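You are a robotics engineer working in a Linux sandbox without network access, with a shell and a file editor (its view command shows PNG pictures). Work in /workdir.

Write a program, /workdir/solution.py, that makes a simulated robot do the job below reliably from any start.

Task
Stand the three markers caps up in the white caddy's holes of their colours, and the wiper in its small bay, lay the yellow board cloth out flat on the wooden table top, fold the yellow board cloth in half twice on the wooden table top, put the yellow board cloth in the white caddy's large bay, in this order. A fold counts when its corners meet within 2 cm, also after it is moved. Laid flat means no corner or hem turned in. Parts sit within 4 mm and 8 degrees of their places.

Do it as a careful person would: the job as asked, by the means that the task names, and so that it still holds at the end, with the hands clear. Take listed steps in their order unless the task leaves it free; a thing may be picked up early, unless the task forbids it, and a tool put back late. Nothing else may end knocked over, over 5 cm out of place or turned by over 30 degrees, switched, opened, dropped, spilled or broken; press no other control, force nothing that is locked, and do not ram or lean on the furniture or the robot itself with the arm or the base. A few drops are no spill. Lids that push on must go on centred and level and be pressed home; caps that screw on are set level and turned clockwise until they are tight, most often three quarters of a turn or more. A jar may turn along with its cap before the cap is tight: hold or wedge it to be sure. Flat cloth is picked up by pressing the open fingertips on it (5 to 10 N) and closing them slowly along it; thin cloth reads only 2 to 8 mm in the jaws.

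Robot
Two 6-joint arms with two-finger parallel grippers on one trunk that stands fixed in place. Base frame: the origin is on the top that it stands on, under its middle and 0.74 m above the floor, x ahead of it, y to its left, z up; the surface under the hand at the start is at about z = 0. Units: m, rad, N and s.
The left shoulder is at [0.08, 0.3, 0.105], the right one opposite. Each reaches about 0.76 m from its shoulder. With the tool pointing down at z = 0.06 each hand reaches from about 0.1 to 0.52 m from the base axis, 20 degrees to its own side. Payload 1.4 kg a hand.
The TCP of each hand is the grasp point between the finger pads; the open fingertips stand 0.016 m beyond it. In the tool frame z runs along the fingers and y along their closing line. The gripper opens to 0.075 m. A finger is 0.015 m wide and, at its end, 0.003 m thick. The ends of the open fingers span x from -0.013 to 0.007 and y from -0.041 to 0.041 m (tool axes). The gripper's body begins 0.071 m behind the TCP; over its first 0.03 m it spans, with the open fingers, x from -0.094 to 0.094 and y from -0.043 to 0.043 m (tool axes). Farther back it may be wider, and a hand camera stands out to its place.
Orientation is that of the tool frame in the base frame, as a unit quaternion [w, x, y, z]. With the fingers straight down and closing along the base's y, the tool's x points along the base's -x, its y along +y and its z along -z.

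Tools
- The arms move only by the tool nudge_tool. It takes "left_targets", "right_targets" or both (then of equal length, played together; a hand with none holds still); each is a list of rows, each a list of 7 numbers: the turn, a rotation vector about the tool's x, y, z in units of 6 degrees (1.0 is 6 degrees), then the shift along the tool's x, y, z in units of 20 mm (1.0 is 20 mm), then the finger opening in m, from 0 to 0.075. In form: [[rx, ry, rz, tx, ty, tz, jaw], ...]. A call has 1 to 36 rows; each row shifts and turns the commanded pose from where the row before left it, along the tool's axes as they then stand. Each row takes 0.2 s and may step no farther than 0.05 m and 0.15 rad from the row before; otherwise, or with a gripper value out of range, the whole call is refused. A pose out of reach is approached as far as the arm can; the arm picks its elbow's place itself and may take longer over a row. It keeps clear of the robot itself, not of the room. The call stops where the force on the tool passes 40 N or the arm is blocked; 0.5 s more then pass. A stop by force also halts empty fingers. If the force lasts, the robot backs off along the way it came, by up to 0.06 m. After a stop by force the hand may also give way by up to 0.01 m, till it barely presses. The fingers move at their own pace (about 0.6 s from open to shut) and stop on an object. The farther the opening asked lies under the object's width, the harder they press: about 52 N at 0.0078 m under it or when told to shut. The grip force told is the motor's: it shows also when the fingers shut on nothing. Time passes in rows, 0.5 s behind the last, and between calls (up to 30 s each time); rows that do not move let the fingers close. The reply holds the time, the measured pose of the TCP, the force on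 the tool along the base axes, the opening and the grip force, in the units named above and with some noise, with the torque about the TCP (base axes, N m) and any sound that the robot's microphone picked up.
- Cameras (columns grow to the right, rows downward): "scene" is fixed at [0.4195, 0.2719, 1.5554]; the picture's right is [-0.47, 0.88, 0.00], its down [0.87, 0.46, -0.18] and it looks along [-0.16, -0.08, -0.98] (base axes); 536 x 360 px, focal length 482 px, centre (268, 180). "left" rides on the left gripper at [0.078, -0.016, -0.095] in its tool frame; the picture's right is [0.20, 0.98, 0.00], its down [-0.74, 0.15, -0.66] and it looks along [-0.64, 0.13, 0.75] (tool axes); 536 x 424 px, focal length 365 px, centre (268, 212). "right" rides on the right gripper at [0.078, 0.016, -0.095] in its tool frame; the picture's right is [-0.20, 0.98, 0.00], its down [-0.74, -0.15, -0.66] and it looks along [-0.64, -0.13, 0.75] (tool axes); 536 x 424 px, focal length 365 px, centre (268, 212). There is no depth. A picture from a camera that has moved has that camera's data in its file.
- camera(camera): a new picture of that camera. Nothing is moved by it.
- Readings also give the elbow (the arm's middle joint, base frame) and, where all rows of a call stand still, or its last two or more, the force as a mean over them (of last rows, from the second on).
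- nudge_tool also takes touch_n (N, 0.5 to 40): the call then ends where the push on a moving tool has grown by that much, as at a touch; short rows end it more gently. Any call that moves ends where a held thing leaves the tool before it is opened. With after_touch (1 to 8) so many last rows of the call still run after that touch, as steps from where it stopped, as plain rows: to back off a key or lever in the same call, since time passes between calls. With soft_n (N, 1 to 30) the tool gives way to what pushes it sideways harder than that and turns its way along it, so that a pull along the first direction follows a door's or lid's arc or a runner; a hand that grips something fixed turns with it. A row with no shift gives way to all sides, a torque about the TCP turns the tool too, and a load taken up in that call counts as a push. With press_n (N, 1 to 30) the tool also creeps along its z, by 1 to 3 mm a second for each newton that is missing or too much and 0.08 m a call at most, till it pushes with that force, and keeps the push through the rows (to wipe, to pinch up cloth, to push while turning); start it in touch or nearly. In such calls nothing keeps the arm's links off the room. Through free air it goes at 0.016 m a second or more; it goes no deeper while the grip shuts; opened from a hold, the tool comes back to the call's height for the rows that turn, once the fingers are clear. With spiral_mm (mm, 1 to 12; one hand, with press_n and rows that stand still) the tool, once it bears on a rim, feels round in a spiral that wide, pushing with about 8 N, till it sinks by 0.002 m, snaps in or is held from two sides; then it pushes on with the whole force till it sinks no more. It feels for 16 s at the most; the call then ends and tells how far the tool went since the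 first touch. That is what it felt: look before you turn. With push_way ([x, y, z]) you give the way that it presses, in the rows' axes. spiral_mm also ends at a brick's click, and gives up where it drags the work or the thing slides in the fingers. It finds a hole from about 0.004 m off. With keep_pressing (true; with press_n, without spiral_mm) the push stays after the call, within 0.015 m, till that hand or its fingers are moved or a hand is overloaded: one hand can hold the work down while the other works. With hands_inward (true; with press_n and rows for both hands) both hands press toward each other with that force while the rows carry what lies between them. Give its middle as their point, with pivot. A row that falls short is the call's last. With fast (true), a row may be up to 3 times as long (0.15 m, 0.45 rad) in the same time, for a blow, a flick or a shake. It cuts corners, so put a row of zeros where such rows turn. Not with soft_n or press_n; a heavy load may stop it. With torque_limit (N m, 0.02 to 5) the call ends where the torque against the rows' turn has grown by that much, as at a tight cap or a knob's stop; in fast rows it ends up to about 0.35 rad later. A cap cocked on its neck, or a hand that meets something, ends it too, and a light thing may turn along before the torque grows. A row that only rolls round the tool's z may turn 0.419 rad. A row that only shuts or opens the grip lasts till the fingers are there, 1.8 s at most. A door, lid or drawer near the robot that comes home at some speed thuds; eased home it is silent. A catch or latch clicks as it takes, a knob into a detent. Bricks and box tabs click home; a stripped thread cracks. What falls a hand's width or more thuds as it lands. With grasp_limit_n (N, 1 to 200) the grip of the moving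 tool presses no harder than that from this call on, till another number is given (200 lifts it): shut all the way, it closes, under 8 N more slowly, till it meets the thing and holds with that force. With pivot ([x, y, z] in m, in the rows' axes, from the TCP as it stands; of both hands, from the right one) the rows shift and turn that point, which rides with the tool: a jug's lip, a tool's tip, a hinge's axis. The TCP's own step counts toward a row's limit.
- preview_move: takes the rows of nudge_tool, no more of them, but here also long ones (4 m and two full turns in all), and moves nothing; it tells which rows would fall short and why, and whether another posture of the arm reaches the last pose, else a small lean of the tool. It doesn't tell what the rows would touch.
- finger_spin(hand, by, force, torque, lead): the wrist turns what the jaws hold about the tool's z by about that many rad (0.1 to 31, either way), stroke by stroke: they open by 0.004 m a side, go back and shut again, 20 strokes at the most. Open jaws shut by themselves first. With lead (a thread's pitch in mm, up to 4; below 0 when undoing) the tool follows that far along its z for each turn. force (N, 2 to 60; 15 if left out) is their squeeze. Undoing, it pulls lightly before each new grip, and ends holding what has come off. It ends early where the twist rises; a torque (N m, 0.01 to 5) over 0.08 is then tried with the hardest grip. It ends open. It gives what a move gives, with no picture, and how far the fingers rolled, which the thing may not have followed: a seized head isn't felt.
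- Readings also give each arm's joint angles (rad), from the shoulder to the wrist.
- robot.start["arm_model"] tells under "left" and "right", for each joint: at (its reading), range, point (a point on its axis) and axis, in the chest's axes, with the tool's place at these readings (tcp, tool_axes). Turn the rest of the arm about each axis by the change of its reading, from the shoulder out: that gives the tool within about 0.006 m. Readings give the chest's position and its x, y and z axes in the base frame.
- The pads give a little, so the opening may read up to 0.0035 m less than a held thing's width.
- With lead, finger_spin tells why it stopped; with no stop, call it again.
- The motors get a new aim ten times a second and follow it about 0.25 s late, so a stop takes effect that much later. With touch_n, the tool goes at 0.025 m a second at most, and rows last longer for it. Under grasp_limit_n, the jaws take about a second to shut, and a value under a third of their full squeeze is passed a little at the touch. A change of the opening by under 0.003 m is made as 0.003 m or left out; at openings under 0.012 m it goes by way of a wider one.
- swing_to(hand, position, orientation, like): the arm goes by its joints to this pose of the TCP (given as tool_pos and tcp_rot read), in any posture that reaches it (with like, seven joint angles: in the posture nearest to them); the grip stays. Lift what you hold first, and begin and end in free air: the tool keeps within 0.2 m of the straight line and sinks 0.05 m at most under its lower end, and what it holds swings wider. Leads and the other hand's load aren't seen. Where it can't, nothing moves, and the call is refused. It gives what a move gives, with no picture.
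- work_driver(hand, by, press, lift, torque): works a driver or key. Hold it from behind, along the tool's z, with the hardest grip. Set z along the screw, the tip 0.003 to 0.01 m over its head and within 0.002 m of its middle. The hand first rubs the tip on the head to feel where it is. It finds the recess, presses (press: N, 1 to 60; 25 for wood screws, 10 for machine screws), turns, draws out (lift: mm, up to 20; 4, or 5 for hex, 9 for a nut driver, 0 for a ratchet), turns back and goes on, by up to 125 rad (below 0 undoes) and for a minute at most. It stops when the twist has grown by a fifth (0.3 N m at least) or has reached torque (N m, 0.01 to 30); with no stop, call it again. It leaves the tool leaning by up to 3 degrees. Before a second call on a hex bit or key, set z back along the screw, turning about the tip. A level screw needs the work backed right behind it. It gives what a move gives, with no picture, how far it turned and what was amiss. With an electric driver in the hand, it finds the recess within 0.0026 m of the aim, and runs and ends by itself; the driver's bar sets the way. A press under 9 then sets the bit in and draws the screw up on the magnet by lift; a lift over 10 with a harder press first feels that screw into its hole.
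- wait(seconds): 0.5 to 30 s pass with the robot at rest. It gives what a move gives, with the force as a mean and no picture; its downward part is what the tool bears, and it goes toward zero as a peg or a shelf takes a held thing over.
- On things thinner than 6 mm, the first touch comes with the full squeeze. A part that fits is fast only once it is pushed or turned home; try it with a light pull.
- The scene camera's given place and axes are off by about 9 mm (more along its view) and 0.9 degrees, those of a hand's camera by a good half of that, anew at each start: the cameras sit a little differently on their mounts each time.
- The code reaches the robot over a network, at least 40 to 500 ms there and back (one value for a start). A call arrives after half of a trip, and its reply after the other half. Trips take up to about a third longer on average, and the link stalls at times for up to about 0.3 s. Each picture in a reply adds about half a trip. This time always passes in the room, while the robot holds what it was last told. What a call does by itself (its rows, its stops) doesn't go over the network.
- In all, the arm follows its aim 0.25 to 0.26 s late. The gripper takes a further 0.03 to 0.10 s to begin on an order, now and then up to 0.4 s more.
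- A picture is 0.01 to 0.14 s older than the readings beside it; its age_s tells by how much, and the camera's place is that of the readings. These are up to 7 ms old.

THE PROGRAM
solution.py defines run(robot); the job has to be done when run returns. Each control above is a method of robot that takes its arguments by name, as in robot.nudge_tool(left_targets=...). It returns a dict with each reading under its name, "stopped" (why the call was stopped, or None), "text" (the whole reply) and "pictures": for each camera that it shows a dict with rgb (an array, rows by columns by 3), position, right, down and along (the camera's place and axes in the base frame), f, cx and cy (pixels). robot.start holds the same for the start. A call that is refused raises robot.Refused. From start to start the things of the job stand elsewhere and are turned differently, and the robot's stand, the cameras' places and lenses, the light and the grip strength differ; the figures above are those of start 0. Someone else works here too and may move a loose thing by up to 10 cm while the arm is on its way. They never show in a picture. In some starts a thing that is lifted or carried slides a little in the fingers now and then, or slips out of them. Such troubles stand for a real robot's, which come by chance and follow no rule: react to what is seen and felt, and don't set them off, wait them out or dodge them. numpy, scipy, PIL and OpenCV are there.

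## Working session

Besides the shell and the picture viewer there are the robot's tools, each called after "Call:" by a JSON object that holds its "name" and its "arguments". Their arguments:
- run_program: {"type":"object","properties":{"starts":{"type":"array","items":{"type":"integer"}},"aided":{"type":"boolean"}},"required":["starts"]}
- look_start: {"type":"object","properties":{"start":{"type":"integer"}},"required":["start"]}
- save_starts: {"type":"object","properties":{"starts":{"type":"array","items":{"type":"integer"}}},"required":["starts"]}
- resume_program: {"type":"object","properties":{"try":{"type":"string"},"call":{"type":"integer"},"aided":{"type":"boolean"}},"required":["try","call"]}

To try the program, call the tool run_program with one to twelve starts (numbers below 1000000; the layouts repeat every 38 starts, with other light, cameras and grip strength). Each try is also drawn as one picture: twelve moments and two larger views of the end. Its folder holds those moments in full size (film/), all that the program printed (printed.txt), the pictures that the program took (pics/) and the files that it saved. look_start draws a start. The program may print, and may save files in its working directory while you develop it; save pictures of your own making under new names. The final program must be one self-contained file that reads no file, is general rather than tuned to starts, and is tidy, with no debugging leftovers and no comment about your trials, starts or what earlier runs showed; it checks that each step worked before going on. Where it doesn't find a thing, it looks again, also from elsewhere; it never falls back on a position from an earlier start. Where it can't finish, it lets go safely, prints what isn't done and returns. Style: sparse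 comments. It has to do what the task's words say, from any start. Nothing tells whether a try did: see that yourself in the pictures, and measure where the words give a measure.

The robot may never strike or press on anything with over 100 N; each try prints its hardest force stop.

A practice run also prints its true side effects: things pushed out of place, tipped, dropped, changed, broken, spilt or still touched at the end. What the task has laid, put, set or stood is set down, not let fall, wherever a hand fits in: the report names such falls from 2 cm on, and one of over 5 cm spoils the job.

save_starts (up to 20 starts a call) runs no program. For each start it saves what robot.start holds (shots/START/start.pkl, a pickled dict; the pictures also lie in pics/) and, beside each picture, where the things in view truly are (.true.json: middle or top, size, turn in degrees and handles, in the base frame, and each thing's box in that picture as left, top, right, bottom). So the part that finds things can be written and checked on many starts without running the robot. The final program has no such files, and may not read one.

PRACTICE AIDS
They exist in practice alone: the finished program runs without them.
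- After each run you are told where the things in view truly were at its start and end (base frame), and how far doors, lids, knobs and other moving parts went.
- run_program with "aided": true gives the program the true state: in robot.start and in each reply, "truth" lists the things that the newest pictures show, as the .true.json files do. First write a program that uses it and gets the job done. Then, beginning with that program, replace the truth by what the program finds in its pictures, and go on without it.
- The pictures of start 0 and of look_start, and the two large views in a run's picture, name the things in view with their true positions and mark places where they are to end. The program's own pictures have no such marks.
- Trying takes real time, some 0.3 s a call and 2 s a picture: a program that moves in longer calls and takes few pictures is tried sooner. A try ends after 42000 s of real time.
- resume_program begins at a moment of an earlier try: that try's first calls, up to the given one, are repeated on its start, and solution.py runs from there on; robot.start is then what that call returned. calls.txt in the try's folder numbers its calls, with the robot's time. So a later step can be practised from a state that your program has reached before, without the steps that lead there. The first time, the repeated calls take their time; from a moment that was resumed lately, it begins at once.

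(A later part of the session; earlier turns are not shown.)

```bash
cd /workdir; wc -l dev/src/*.py; cat dev/build.sh
```

```text
  230 dev/src/a_base.py
  170 dev/src/b_motion.py
  231 dev/src/c_vision.py
  232 dev/src/d_things.py
   67 dev/src/e_calibration.py
  105 dev/src/f_bench.py
  257 dev/src/g_parts.py
  121 dev/src/h_outline.py
  299 dev/src/i_hands.py
  206 dev/src/j_cloth.py
   20 dev/src/k_main.py
 1938 total
#!/bin/bash
cd /workdir
cat dev/src/*.py > dev/lib.py
if [ -n "$1" ]; then cat dev/lib.py "${@/#/dev/}" > solution.py; else cp dev/lib.py solution.py; fi
python3 -m py_compile solution.py
```

```bash
cd /workdir; cat dev/src/a_base.py dev/src/b_motion.py
```

```text
"""Tidies markers, a wiper and a board cloth into a caddy with a two-armed robot."""
from contextlib import suppress
from copy import copy
from functools import partial
from itertools import cycle, product

import cv2
import numpy as np
from scipy import ndimage
from scipy.optimize import least_squares
from scipy.spatial.transform import Rotation

UP = np.array([0.0, 0.0, 1.0])
DOWN = np.diag([-1.0, 1.0, -1.0])
JOINTS = [0, 1, 3, 4, 5, 6]
JAW_OPEN = 0.075
TIP = 0.016
rad = np.radians


class Failed(Exception):
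    """A step could not be done."""


class Setback(Failed):
    """Something went amiss that another try may mend."""


def rot(vector):
    return cv2.Rodrigues(np.array(vector, float))[0]


def rotvec(matrix):
    return Rotation.from_matrix(matrix).as_rotvec()


def nearest_rotation(matrix):
    u, _, v = np.linalg.svd(matrix)
    return u @ v


def unit(vector):
    return np.asarray(vector, float) / (np.linalg.norm(vector) + 1e-12)


def distance(a, b):
    return float(np.linalg.norm(np.subtract(a, b)))


def wrap(angle, period=2 * np.pi):
    return (angle + period / 2) % period - period / 2


def bearing(vector):
    return float(np.arctan2(vector[1], vector[0]))


def heading(angle):
    return np.array([np.cos(angle), np.sin(angle), 0.0])


def at_height(point, z):
    return np.array([point[0], point[1], z], float)


def crossing(lines):
    """The point nearest to these lines, each a point and a way, and how far they miss it."""
    planes, start = [np.eye(3) - np.outer(way, way) for _, way in lines], lines[-1][0]
    pull = sum(plane @ (point - start) for plane, (point, _) in zip(planes, lines))
    nearest = start + np.linalg.lstsq(sum(planes), pull, rcond=1e-6)[0]
    return nearest, max(np.linalg.norm(plane @ (nearest - point)) for plane, (point, _) in zip(planes, lines))


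def frame(position, axes):
    pose = np.eye(4)
    pose[:3, :3], pose[:3, 3] = axes, position
    return pose


def flat_frame(x, y, yaw, z=0.0):
    return frame([x, y, z], rot(yaw * UP))


def twist(vector):
    return frame(vector[3:6], rot(vector[:3]))


def inverse(pose):
    return frame(-pose[:3, :3].T @ pose[:3, 3], pose[:3, :3].T)


def apply(pose, points):
    return np.asarray(points, float) @ pose[:3, :3].T + pose[:3, 3]


def shifted(pose, shift):
    return frame(pose[:3, 3] + shift, pose[:3, :3])


def blend(a, b, share):
    turn = rotvec(a[:3, :3].T @ b[:3, :3])
    return frame(a[:3, 3] + share * (b[:3, 3] - a[:3, 3]), a[:3, :3] @ rot(share * turn))


def pointing(position, yaw, lean=0.0):
    """Tool pose with the fingers down, leaning forward along yaw; the jaws close across yaw."""
    return frame(position, rot(yaw * UP) @ rot([0, -lean, 0]) @ DOWN)


class Camera:
    def __init__(self, pose, picture):
        self.pose, self.f = pose, picture["f"]
        self.centre = np.array([picture["cx"], picture["cy"]]) - 0.5
        self.position = pose[:3, 3]

    def project(self, points):
        local = (np.asarray(points, float) - self.position) @ self.pose[:3, :3]
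        return local[..., :2] / np.maximum(local[..., 2:], 1e-3) * self.f + self.centre

    def rays(self, pixels):
        flat = (np.asarray(pixels, float) - self.centre) / self.f
        return np.concatenate([flat, np.ones_like(flat[..., :1])], -1) @ self.pose[:3, :3].T

    def on_plane(self, pixels, z):
        rays = self.rays(pixels)
        return self.position + rays * (z - self.position[2]) / np.minimum(rays[..., 2:], -1e-3)


def given_pose(picture):
    axes = np.array([picture["right"], picture["down"], picture["along"]]).T
    return frame(picture["position"], nearest_rotation(axes))


class Arm:
    """Kinematics of one arm. Its offsets (six of the joints, three of the base) and its camera mount get calibrated."""

    def __init__(self, side, start):
        model, chest = start["arm_model"][side], np.array(start["chest position"])
        self.side = side
        self.at = np.array(model["at"])[JOINTS]
        self.limits = np.array(model["range"])[JOINTS]
        self.points = np.array(model["point"])[JOINTS] + chest
        self.axes = np.array([unit(a) for a in np.array(model["axis"])[JOINTS]])
        self.home = frame(model["tcp"] + chest, nearest_rotation(np.array(model["tool_axes"]).T))
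        self.base = at_height(self.points[0], 0.0)
        self.offsets = np.zeros(9)
        self.jaw = start[side + "_width"]
        self.load = np.zeros((0, 3))
        self.read(start)
        self.given_mount = inverse(self.read_pose) @ given_pose(start["pictures"][side])
        self.mount = self.given_mount

    def read(self, reply):
        w, x, y, z = reply[self.side + "_tcp_rot"]
        self.read_pose = frame(reply[self.side + "_tool_pos"], Rotation.from_quat([x, y, z, w]).as_matrix())
        self.joints = np.array(reply[self.side + "_joint angles"])[JOINTS]
        self.width, self.squeeze = reply[self.side + "_width"], reply[self.side + "_grasp_force"]

    def links(self, joints, offsets):
        pose, points, axes = frame(offsets[6:], np.eye(3)), [], []
        for point, axis, angle in zip(self.points, self.axes, joints + offsets[:6] - self.at):
            points.append(apply(pose, point))
            axes.append(pose[:3, :3] @ axis)
            turn = rot(axis * angle)
            pose = pose @ frame(point - turn @ point, turn)
        return pose @ self.home, np.array(points), np.array(axes)

    def forward(self, joints):
        """The tool's pose as it is read at these joint readings."""
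        return self.links(joints, np.zeros(9))[0]

    def true_pose(self, joints):
        return self.links(joints, self.offsets)[0]

    def skeleton(self, joints):
        """Points along the links, the hand and its camera."""
        pose, points, _ = self.links(joints, self.offsets)
        bends = np.r_[points, apply(pose, [[0, 0, -0.1], [0.1, 0, -0.11], [0, 0, -0.09], [0, 0, -0.02]])]
        return np.concatenate([np.linspace(a, b, int(distance(a, b) / 0.025) + 2) for a, b in zip(bends, bends[1:])])

    def correction(self, joints, offsets=None):
        return self.links(joints, self.offsets if offsets is None else offsets)[0] @ inverse(self.forward(joints))

    @property
    def pose(self):
        return self.correction(self.joints) @ self.read_pose

    @property
    def position(self):
        return self.pose[:3, 3]

    def solve(self, goal, seed=None, margin=0.02):
        """Joint readings that put the true tool at the goal, or None."""
        if seed is None:
            toward = bearing(goal[:3, 3] - self.base) * self.axes[0, 2]
            seed = [toward, 0.5, 1.4, 1.2, 1.57, 0.0]
        joints, sizes = np.array(seed, float), [np.inf] * 4
        for _ in range(40):
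            pose, points, axes = self.links(joints, self.offsets)
            error = np.r_[goal[:3, 3] - pose[:3, 3], 0.3 * rotvec(goal[:3, :3] @ pose[:3, :3].T)]
            sizes.append(np.linalg.norm(error))
            if sizes[-1] < 1e-4:
                return joints
            if sizes[-1] > 0.9 * sizes[-5]:
                break
            jacobian = np.c_[np.cross(axes, pose[:3, 3] - points), 0.3 * axes].T
            step = np.linalg.solve(jacobian.T @ jacobian + 2e-5 * np.eye(6), jacobian.T @ error)
            step *= min(1.0, 0.5 / np.abs(step).max())
            joints = np.clip(joints + step, self.limits[:, 0] + margin, self.limits[:, 1] - margin)
        return None

    def within_reach(self, goal, seed=None, margin=0.05):
        """The goal, leaning away from the arm's base (or back) by as little as it takes to reach it."""
        across = np.cross(unit(at_height(goal[:3, 3], 0.0) - self.base), UP)
        for lean in rad([0, 4, 8, 12, 16, 20, -8, 25, 30, -16, 36, 42, 50, 60, 70]):
            pose = frame(goal[:3, 3], rot(across * lean) @ goal[:3, :3])
            if self.solve(pose, seed, margin) is not None:
                return pose
        raise Setback(f"the {self.side} hand cannot reach {np.round(goal[:3, 3], 2)}")

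    def trace(self, poses, joints):
        """Joint readings along straight lines through the poses."""
        route, count = [], 4 if len(poses) < 5 else 1
        for a, b in zip(poses, poses[1:]):
            for k in range(count):
                joints = self.solve(blend(a, b, (k + 1) / count), joints, margin=-0.03)
                if joints is None:
                    raise Setback(f"the {self.side} hand cannot reach {np.round(b[:3, 3], 2)}")
                route.append(joints)
        return route


CLUTTER_TOP, ARM_GAP = 0.095, 0.125
PARK = {"left": rad(45), "right": rad(5)}
HAND_POINTS = np.array([(x, y * side, z) for side in (-1, 1) for x, y, z in (
    (0, 0.04, TIP), (-0.094, 0.043, -0.071), (0.1, 0.043, -0.071), (0.11, 0.03, -0.11), (-0.04, 0.04, -0.18))])


def as_rows(poses, jaws):
    steps = [inverse(a) @ b for a, b in zip(poses, poses[1:])]
    return [np.r_[rotvec(step[:3, :3]) / rad(6), step[:3, 3] / 0.02, min(jaw, JAW_OPEN)].tolist() for step, jaw in zip(steps, jaws)]


class Body:
    """Moves the arms through true poses and keeps their readings."""

    def __init__(self, robot):
        self.robot = robot
        self.left, self.right = Arm("left", robot.start), Arm("right", robot.start)
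        self.reply = robot.start
        self.posts = []

    def call(self, tool, **arguments):
        reply = getattr(self.robot, tool)(**arguments)
        if "clock" in reply:
            self.reply = reply
            self.left.read(reply)
            self.right.read(reply)
        return reply

    def play(self, paths, openings=None, **options):
        """Runs paths of read poses, one row a pose. Returns why it stopped early, or None."""
        rows = {}
        for arm, path in paths.items():
            jaws = [arm.jaw] * len(path) if openings is None else arm.jaw * np.array(openings)
            rows[arm.side + "_targets"], arm.jaw = as_rows([arm.read_pose] + path, jaws), jaws[-1]
        for first in range(0, len(next(iter(rows.values()))), 36):
            stopped = self.call("nudge_tool", **{k: v[first:first + 36] for k, v in rows.items()}, **options)["stopped"]
            if stopped:
                return stopped
        return None

    def follow(self, routes, speed, spin=0.66, **options):
        """Runs equally long lists of joint readings together, in rows that start and end softly."""
        curves = {arm: [arm.read_pose] + [arm.forward(joints) for joints in route] for arm, route in routes.items()}
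        cost = np.max([[max(distance(a[:3, 3], b[:3, 3]) / speed, np.linalg.norm(rotvec(a[:3, :3].T @ b[:3, :3])) / spin, 1e-6)
                        for a, b in zip(curve, curve[1:])] for curve in curves.values()], 0)
        times = np.r_[0, np.cumsum(cost)]
        count = int(np.ceil(times[-1] / 0.2))
        weights = np.ones(count + 1 if count > 1 else 1)
        weights[[0, -1]] = 0.5
        marks = np.interp(np.cumsum(weights) / weights.sum() * times[-1], times, np.arange(len(times)))
        indices = np.minimum(marks.astype(int), len(cost) - 1)
        stopped = self.play({arm: [blend(curve[i], curve[i + 1], m - i) for i, m in zip(indices, marks)]
                             for arm, curve in curves.items()}, **options)
        if not stopped and max(distance(arm.read_pose[:3, 3], curve[-1][:3, 3]) for arm, curve in curves.items()) > 0.035:
            return "the arm fell short"
        return stopped

    def glide(self, routes, speed=0.15, **options):
        """Straight lines through the true poses of each arm's route."""
        return self.follow({arm: arm.trace([arm.pose] + route, arm.joints) for arm, route in routes.items()}, speed, **options)

    def go(self, arm, *route, speed=0.15, **options):
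        return self.glide({arm: list(route)}, speed, **options)

    def allows(self, arm, route):
        """Whether the hand can follow the route, with room to spare toward its base."""
        route = [shifted(pose, 0.008 * unit(arm.base - at_height(pose[:3, 3], 0))) for pose in route]
        try:
            poses = [arm.forward(joints) for joints in arm.trace([arm.pose] + route, arm.joints)]
        except Setback:
            return False
        rows = as_rows([arm.read_pose] + poses, [arm.jaw] * len(poses))
        return "short" not in self.robot.preview_move(**{arm.side + "_targets": rows})["text"]

    def miss(self, arm, goal):
        """How far, seen from above, the load or else the TCP is from where the goal would have it."""
        points = arm.load if len(arm.load) else np.zeros((1, 3))
        return np.linalg.norm((apply(arm.pose, points) - apply(goal, points))[:, :2], axis=1).max()

    def settle(self, arm, goal, tolerance=0.001, tries=4):
        """Friction holds each joint back, but by the same amount whenever it comes from the same side."""
        route = arm.trace([arm.pose, goal, shifted(goal, -0.01 * UP)], arm.joints)
        joints, side = route[3], np.sign(route[-1] - route[3])
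        if np.abs(joints - arm.joints).max() > 0.06:
            self.follow({arm: route[:3] + [joints - 0.02 * side]}, 0.1)
        for _ in range(tries):
            self.play({arm: [arm.forward(joints - back * side) for back in (0.018, 0.018, 0.011, 0.005, 0)]})
            if self.miss(arm, goal) < tolerance and abs(arm.position[2] - goal[2, 3]) < 0.003:
                break

    def grip(self, jaws, rows=1, **options):
        for arm, jaw in jaws.items():
            arm.jaw = jaw
        return self.play({arm: [arm.read_pose] * rows for arm in jaws}, **options)

    def gap(self, left, right):
        """The distance between the arms at these joint readings."""
        return np.linalg.norm(self.left.skeleton(left)[:, None] - self.right.skeleton(right), axis=2).min()

    def headroom(self, arm, joints):
        """How far the hand and its load are above whatever may stand on the table."""
        points = apply(arm.true_pose(joints), np.r_[HAND_POINTS, arm.load])
        tops = np.full(len(points), CLUTTER_TOP)
        for post in self.posts:
            tops = np.maximum(tops, post[2] + np.minimum(0.015, 0.15 - 1.4 * np.linalg.norm(points[:, :2] - post[:2], axis=1)))
        return float((points[:, 2] - tops).min())

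    def rise(self, arm, joints):
        """Joint readings on the way straight up from these ones until the hand is clear."""
        route, start = [joints], arm.true_pose(joints)
        for height in np.arange(0.015, 0.2, 0.015):
            if self.headroom(arm, route[-1]) > 0:
                break
            pose = arm.within_reach(shifted(start, UP * height), route[-1], margin=0.0)
            route.append(arm.solve(pose, route[-1], margin=0.0))
        return route

    def passage(self, arm, start, goal):
        """Joint readings that lead up from the start, over everything and down to the goal."""
        up, down = self.rise(arm, start), self.rise(arm, goal)[::-1]
        shares = np.linspace(0, 1, 21)[1:-1, None]
        for hump in np.arange(0, 0.8, 0.05):
            over = up[-1] + shares * (down[0] - up[-1]) - hump * np.sin(np.pi * shares) * np.eye(6)[1]
            if min(self.headroom(arm, joints) for joints in over) > -0.005:
                break
        return up[1:] + list(over) + down

    def rehearse(self, legs):
        """The routes for these goals in turn, and how near they bring the arms to each other."""
        now, plan, gaps = {arm: arm.joints for arm in (self.left, self.right)}, [], []
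        for leg in legs:
            routes = {arm: self.passage(arm, now[arm], goal) for arm, goal in leg.items()}
            longest = max(map(len, routes.values()))
            plan.append({arm: route + route[-1:] * (longest - len(route)) for arm, route in routes.items()})
            for k in range(longest):
                now.update({arm: route[k] for arm, route in plan[-1].items()})
                gaps.append(self.gap(*now.values()))
        return min(gaps), plan

    def parking(self, arm):
        return arm.solve(pointing(arm.base + 0.2 * heading(PARK[arm.side]) + 0.14 * UP, PARK[arm.side], 0.2))

    def travel(self, goals, speed=0.22):
        """Takes each arm to a pose or to joint readings, from free air to free air. An empty hand gives way."""
        goals = {arm: goal if np.ndim(goal) == 1 else arm.solve(goal) for arm, goal in goals.items()}
        if any(goal is None for goal in goals.values()):
            raise Setback("a place is out of reach")
        singly = [{arm: goal} for arm, goal in goals.items()]
        orders = [[goals]] + [singly, singly[::-1]] * (len(goals) > 1)
        orders += [[{arm: self.parking(arm)}] + sorted(singly, key=lambda leg: arm in leg)
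                   for arm in (self.right, self.left) if arm.jaw > 0 and list(goals) != [arm]]
        for _ in range(3):
            plans = []
            for legs in orders:
                plans.append(self.rehearse(legs))
                if plans[-1][0] > min(ARM_GAP, self.gap(self.left.joints, self.right.joints) - 0.005):
                    break
            stopped = None
            for routes in max(plans, key=lambda plan: plan[0])[1]:
                stopped = stopped or self.follow(routes, speed)
            if not stopped:
                return
        raise Setback(f"an arm was stopped on its way: {stopped}")

    def park(self, *arms):
        for arm in arms:
            arm.jaw = JAW_OPEN
        self.travel({arm: self.parking(arm) for arm in arms})
```

```bash
cd /workdir; cat dev/src/i_hands.py
```

```text
FINGER_END = np.array([0.003, 0, TIP])
UPRIGHT = STILL = np.zeros(3)
WRIST_TURN = rad(102)
BACKED = frame([0, 0, -0.03], np.eye(3))


def tips_of(arm):
    return apply(arm.pose, FINGER_END)


def tilt_of(arm):
    """The turn that takes an upright hand to this one the shortest way."""
    fingers = arm.pose[:3, 2]
    return unit(np.cross(-UP, fingers)) * np.arccos(np.clip(-fingers[2], -1, 1))


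def yaw_of(arm):
    return bearing(-rot(-tilt_of(arm)) @ arm.pose[:3, 0])


def toward(way, angle):
    """The tilt that swings the fingertips this way."""
    return np.cross(way, UP) * angle


def with_tips_at(point, axes):
    return frame(point - axes @ FINGER_END, axes)


def holds_cloth(arm):
    return arm.jaw == 0 and arm.width > 0.0009 and arm.squeeze > 4


def hanging_tip(view, line):
    """Where the lowest point of the hanging cloth is seen, as far off as this upright line, and how wide the cloth looks
    just above it; or None. Cloth seen at a glancing angle is as pale as wood, so only what is above the horizon counts."""
    camera = view.camera
    way, rays = at_height(line - camera.position, 0), camera.rays(np.dstack(np.indices(view.clear.shape)[::-1]))
    points = camera.position + rays * (way @ way / np.maximum(rays @ way, 1e-6))[..., None]
    aside = (points - line) @ np.cross(UP, unit(way))
    zone = (view.clear > 0.5) & (np.abs(aside) < 0.13) & (points[..., 2] > camera.position[2] - 0.004)
    labels, count = ndimage.label(zone & (view.likeness("yellowish") > 0.5))
    cloth = (labels > 0) & (np.bincount(labels[view.likeness("yellow") > 0.5], minlength=count + 1)[labels] >= 30)
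    if not cloth.any():
        return None
    points, aside = points[cloth], aside[cloth]
    lowest = points[:, 2].argmin()
    band = (np.abs(points[:, 2] - points[lowest, 2] - 0.018) < 0.002) & (np.abs(aside - aside[lowest]) < 0.04)
    return points[lowest], np.ptp(aside[band]) if band.any() else 0.0


def edge_on(sights):
    """The yaw along which a flap looks narrowest, from ways that it was seen along and its widths."""
    yaws = rad(np.arange(0, 180, 5))
    shapes = np.abs(np.sin(yaws[:, None] - [bearing(way) for _, way, _ in sights])) + 0.15
    return yaws[np.argmax(shapes @ [width for *_, width in sights] / np.linalg.norm(shapes, axis=1))]


class Grasp:
    """Where to take the cloth: across a point of its outline, closing along the way inward. One fingertip comes down
    on the table, a gap before the outline, the other one so deep on the cloth. With no yaw given it may close askew."""

    def __init__(self, point, inward, depth=0.021, gap=0.008, tilt=rad(2.8), yaw=None, lean=0.0):
        self.point, self.inward, self.yaw, self.lean = point, inward, yaw, lean
        self.jaw, self.gap, self.tilt = depth + gap, gap, tilt

    def poses(self, arm):
        out, is_free = unit(self.point - arm.base), self.yaw is None
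        wanted = bearing(out) if is_free else self.yaw
        options = (product((0, 15, -15, 30, -30, 45, -45), (0, 5, -5, 10, -10, 15, 20, 25, -15, -20), (0, 180)) if is_free
                   else product((0, 10, -10, 20, -20), range(0, 25, 4), [0]))
        for turn, lean, flip in rad(sorted(options, key=lambda option: np.abs(option) @ [1.5, 1.2, 0.1])):
            inward = rot(turn * UP) @ self.inward
            yaw = wanted + wrap(bearing(inward) + np.pi / 2 - wanted, np.pi) + flip
            axes = rot(toward(inward, self.tilt)) @ pointing(UP, yaw, self.lean + lean)[:3, :3]
            yield with_tips_at(self.point - inward * self.gap + axes[:, 1] * np.sign(axes[:, 1] @ inward) * self.jaw / 2, axes)


def first_in_reach(arm, poses, margin):
    """The first of these grasps that the hand can hover over, press down in and lift."""
    for pose in poses:
        joints = arm.solve(pose @ BACKED, margin=margin)
        if joints is not None and all(arm.solve(shifted(pose, z * UP), joints, margin) is not None for z in (-0.003, 0.014)):
            return pose
    raise Setback(f"the {arm.side} hand cannot reach the cloth")


class Hands:
    """Looks at, pinches and carries cloth."""

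    def __init__(self, bench):
        self.bench, self.body = bench, bench.body
        self.left, self.right = bench.left, bench.right

    def postures(self, arm, rows):
        """Joint readings for rows of fingertip position, yaw and tilt, leaning outward by as little more as it takes."""
        route, lean = [arm.joints], 0.0
        for row in rows:
            out, axes = unit(at_height(row, 0) - arm.base), rot(row[4:]) @ pointing(UP, row[3])[:3, :3]
            for lean in np.arange(max(lean - rad(7.5), 0), rad(116), rad(2.5)):
                joints = arm.solve(with_tips_at(row[:3], rot(toward(out, lean)) @ axes), route[-1], 0.06)
                if joints is not None:
                    break
            else:
                raise Setback(f"the {arm.side} hand cannot reach {np.round(row[:3], 2)}")
            route.append(joints)
        return route

    def carry(self, routes, speed=0.15):
        """Moves the fingertips in straight lines through each arm's list of (point, yaw, tilt)."""
        stops = {arm: np.array([np.hstack(stop) for stop in [(tips_of(arm), yaw_of(arm), tilt_of(arm))] + route])
                 for arm, route in routes.items()}
        counts = np.max([np.linalg.norm(np.diff(rows[:, :3], axis=0), axis=1) for rows in stops.values()], 0) // 0.03 + 1
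        joints = {}
        for arm, rows in stops.items():
            out = np.array([bearing(row[:3] - arm.base) for row in rows])
            rows[:, 3] = out + wrap(rows[:, 3] - out)
            rows[1:, 3] = np.clip(rows[:, 3], out - WRIST_TURN, out + WRIST_TURN)[1:]
            joints[arm] = self.postures(arm, np.concatenate([np.linspace(a, b, int(count) + 1)[1:]
                                                             for a, b, count in zip(rows, rows[1:], counts)]))
        holding, done = [arm for arm in routes if holds_cloth(arm)], 0
        for _ in range(3):
            stopped = self.body.follow({arm: route[min(done + 1, len(route) - 1):] for arm, route in joints.items()}, speed)
            if not all(map(holds_cloth, holding)):
                raise Setback("the cloth slipped out")
            if not stopped:
                return
            done = int(np.argmin(sum(np.linalg.norm(np.subtract(route, arm.joints), axis=1) for arm, route in joints.items())))
        raise Setback(stopped)

    def shift(self, arms, step):
        self.carry({arm: [(tips_of(arm) + step, yaw_of(arm), tilt_of(arm))] for arm in arms})

    def let_go(self, arms, jaw=0.04, aside=STILL):
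        """Opens the jaws and lifts the hands. Moving aside meanwhile gives a hem room to spring flat."""
        self.body.grip({arm: 0.013 if aside.any() else jaw for arm in arms})
        for arm in arms:
            arm.jaw = jaw
        if aside.any():
            self.shift(arms, aside)
        self.shift(arms, 0.05 * UP + aside)

    def scoop(self, grasps, z=0.002, follow=0.0):
        """Takes the cloth; a hand that has closed on nothing tries again, a little deeper.
        Returns the outline as the scene camera saw it just before."""
        missed, before = grasps, None
        for _ in range(3):
            poses = self.hover(missed, z)
            before = before or Outline([self.look()], z)
            self.pinch(missed, poses, follow)
            missed = {arm: grasp for arm, grasp in grasps.items() if not holds_cloth(arm)}
            if not missed:
                return before
            for grasp in missed.values():
                grasp.jaw += 0.004
        raise Setback("the fingers closed on nothing")

    def hover(self, grasps, z):
        """Brings the open hands over their grasps and looks where the outline is. Returns the poses to press in."""
        for arm, grasp in grasps.items():
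            arm.jaw = grasp.jaw
        self.body.travel({arm: first_in_reach(arm, grasp.poses(arm), 0.04) @ BACKED for arm, grasp in grasps.items()})
        poses = {}
        for arm, grasp in grasps.items():
            grasp.point = Outline([self.look(arm)], z).edge(grasp.point, grasp.inward)
            if grasp.point is None:
                raise Setback("the cloth has moved")
            axes = arm.pose[:3, :3]
            poses[arm] = first_in_reach(arm, sorted(grasp.poses(arm), key=lambda pose: distance(pose[:3, :3], axes)), 0.0)
        return poses

    def pinch(self, grasps, poses, follow):
        """Presses the open fingertips down, closes them slowly, following inward meanwhile if asked, and lifts them a little."""
        body = self.body
        body.glide({arm: [shifted(pose, 0.01 * UP), shifted(pose, -0.003 * UP)] for arm, pose in poses.items()}, 0.07)
        press = dict(press_n=6, push_way=unit(sum(-pose[2, :3] for pose in poses.values())).tolist())
        body.grip({arm: arm.jaw for arm in poses}, 2, **press)
        for arm, grasp in grasps.items():
            grasp.point = at_height(tips_of(arm), 0) + grasp.inward * ((grasp.point - tips_of(arm)) @ grasp.inward)
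        shares = np.arange(1, 5) / 4 if follow else np.ones(1)
        stopped = body.play({arm: [shifted(arm.read_pose, grasp.inward * share * follow) for share in shares]
                             for arm, grasp in grasps.items()}, np.r_[1 - 0.8 * shares[:-1], 0], **press)
        for _ in range(3):
            stopped = stopped and body.grip({arm: 0.0 for arm in poses}, 2, **press)
        # Pressing leaves the aim far under the table top; a call of its own brings it back.
        lift = ((0.012, 0), (0.024, 0.002), (0.034, 0.007))
        body.play({arm: [shifted(arm.read_pose, height * UP + slack * grasp.inward * (not follow)) for height, slack in lift]
                   for arm, grasp in grasps.items()})

    def catch(self, arm, top):
        """Takes the lowest corner of the cloth that hangs from this point, with the jaws along its faces."""
        tip, out, sights, jammed = top - 0.35 * UP, bearing(top - arm.base), {}, np.inf
        arm.jaw = JAW_OPEN
        for count, turn in enumerate(rad([-25, 10, 45, 10] * 4)):
            self.body.travel({arm: arm.within_reach(pointing(tip - 0.125 * heading(out + turn) + 0.025 * UP, out + turn, rad(75)))})
            view = self.look(arm)
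            eye, seen, miss = view.camera.position, hanging_tip(view, tip), np.inf
            if seen is None or seen[0][2] < eye[2]:
                tip = tip + 0.07 * UP if seen is None else seen[0] - 0.04 * UP
            else:
                sights[turn] = (eye, unit(seen[0] - eye), seen[1])
                tip, miss = crossing([sight[:2] for sight in sights.values()]) if len(sights) > 1 else (seen[0], np.inf)
            tip = np.clip(tip, top - [0.08, 0.08, 0.42], top + [0.08, 0.08, -0.2])
            if len(sights) == 3 and miss < 0.006 + 0.0006 * count:
                jammed, sights = self.close_on(arm, tip, edge_on(sights.values()), jammed), {}
                if holds_cloth(arm):
                    return
        raise Setback("the hanging corner was not caught")

    def close_on(self, arm, tip, best, jammed):
        """Shuts the jaws on the hanging tip, along a yaw near the best one, which it returns. The hand comes from below,
        so that it pushes nothing aside, and lets go unless it holds the tip flat."""
        options = product(bearing(tip - arm.base) + rad(np.arange(-55, 61, 5)), rad([116, 110, 104, 98, 90]))
        for yaw, lean in sorted(options, key=lambda way: abs(wrap(way[0] - best, np.pi)) - 2 * way[1] + (abs(way[0] - jammed) < 0.6)):
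            axes = pointing(UP, yaw, lean)[:3, :3]
            grasp = frame(tip - axes @ [0.003, 0, 0], axes)
            back = shifted(grasp, -0.1 * heading(yaw) - 0.015 * UP)
            postures = (arm.solve(pose, margin=0.06) for pose in (grasp, back))
            if apply(back, HAND_POINTS)[:, 2].min() > 0.065 and all(
                    joints is not None and self.body.gap(self.left.joints, joints) > ARM_GAP for joints in postures):
                self.body.travel({arm: back})
                self.body.go(arm, grasp, speed=0.08)
                self.body.play({arm: [arm.read_pose] * 4}, [0.75, 0.5, 0.25, 0])
                if not holds_cloth(arm) or arm.width > 0.0045:
                    self.body.grip({arm: JAW_OPEN})
                    self.body.go(arm, back)
                return yaw
        raise Setback("the hanging corner is out of reach")

    def look(self, arm=None):
        view = self.bench.look(arm)
        for other in (self.left, self.right):
            if other is not arm:
                view.hide(other.skeleton(other.joints), 0.055)
        return view

    def viewpoint(self, arm, point):
        """Joint readings that have the point in the upper half of the picture, clear of the fingers."""
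        out, near = bearing(point - arm.base), 0.215 - distance(point[:2], arm.base[:2])
        yaw = out - np.sign(arm.base[1]) * rad(75) * (near > 0)
        for lean in rad(np.arange(0, 60, 3)):
            pose = pointing(0.125 * UP, yaw, lean)
            eye = pose @ arm.mount
            ray = eye[:3, :3] @ [0, -0.28, 1]
            pose = shifted(pose, at_height(point - eye[:3, 3] + ray * eye[2, 3] / ray[2], 0) + max(near, 0) * heading(out))
            joints = arm.solve(pose, margin=0.04)
            if joints is not None:
                return joints
        raise Setback(f"the {arm.side} hand cannot look at {np.round(point, 2)}")

    def look_at(self, points):
        """A view of each arm's point."""
        postures = {arm: self.viewpoint(arm, point) for arm, point in points.items()}
        if len(points) > 1 and self.body.gap(postures[self.left], postures[self.right]) < ARM_GAP:
            return [view for arm in points for view in self.look_at({arm: points[arm]})]
        for arm in points:
            arm.jaw = JAW_OPEN
        self.body.travel(postures)
        return [self.look(arm) for arm in points]

    def look_around(self, points, divide=0.08):
        """Views of all the points, each by the arm on its side of the divide."""
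        queues = {self.left: [p for p in points if p[1] > divide], self.right: [p for p in points if p[1] <= divide]}
        views = []
        while any(queues.values()):
            views += self.look_at({arm: queue.pop(0) for arm, queue in queues.items() if queue})
        return views

    def measure(self, points, z=0.002, divide=0.08):
        """The cloth's whole outline. The looks begin at these points."""
        views, visited = self.look_around(points, divide), list(points)
        if not views or not Outline(views).found:
            self.look()
            self.bench.views = self.bench.views[:1]
            visited.append(self.bench.search("cloth", cloth_middle, ["yellow"]))
            views += self.look_around(visited[-1:], divide)
        for _ in range(5):
            outline = Outline(views, z)
            blind = outline.points[outline.ranges > 0.4]
            novelty = np.linalg.norm(blind[:, None] - visited, axis=2).min(1)
            if len(blind) < 12 or novelty.max() < 0.05:
                break
            visited.append(blind[np.argsort(novelty)[len(blind) * 3 // 4]])
            views += self.look_around(visited[-1:], divide)
        return Outline(views, z)

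    def find_tip(self, arm, way, near):
        """The corner of the cloth that reaches farthest this way."""
        views = []
        for _ in range(5):
            views += self.look_at({arm: near})
            outline = Outline(views)
            corner = outline.tip(way)
            if corner is not None and distance(corner.tip, near) < 0.05:
                return corner
            near = outline.points[np.argmax(outline.points @ way)] if outline.found else near - 0.08 * way
        raise Setback("no corner was found")
```

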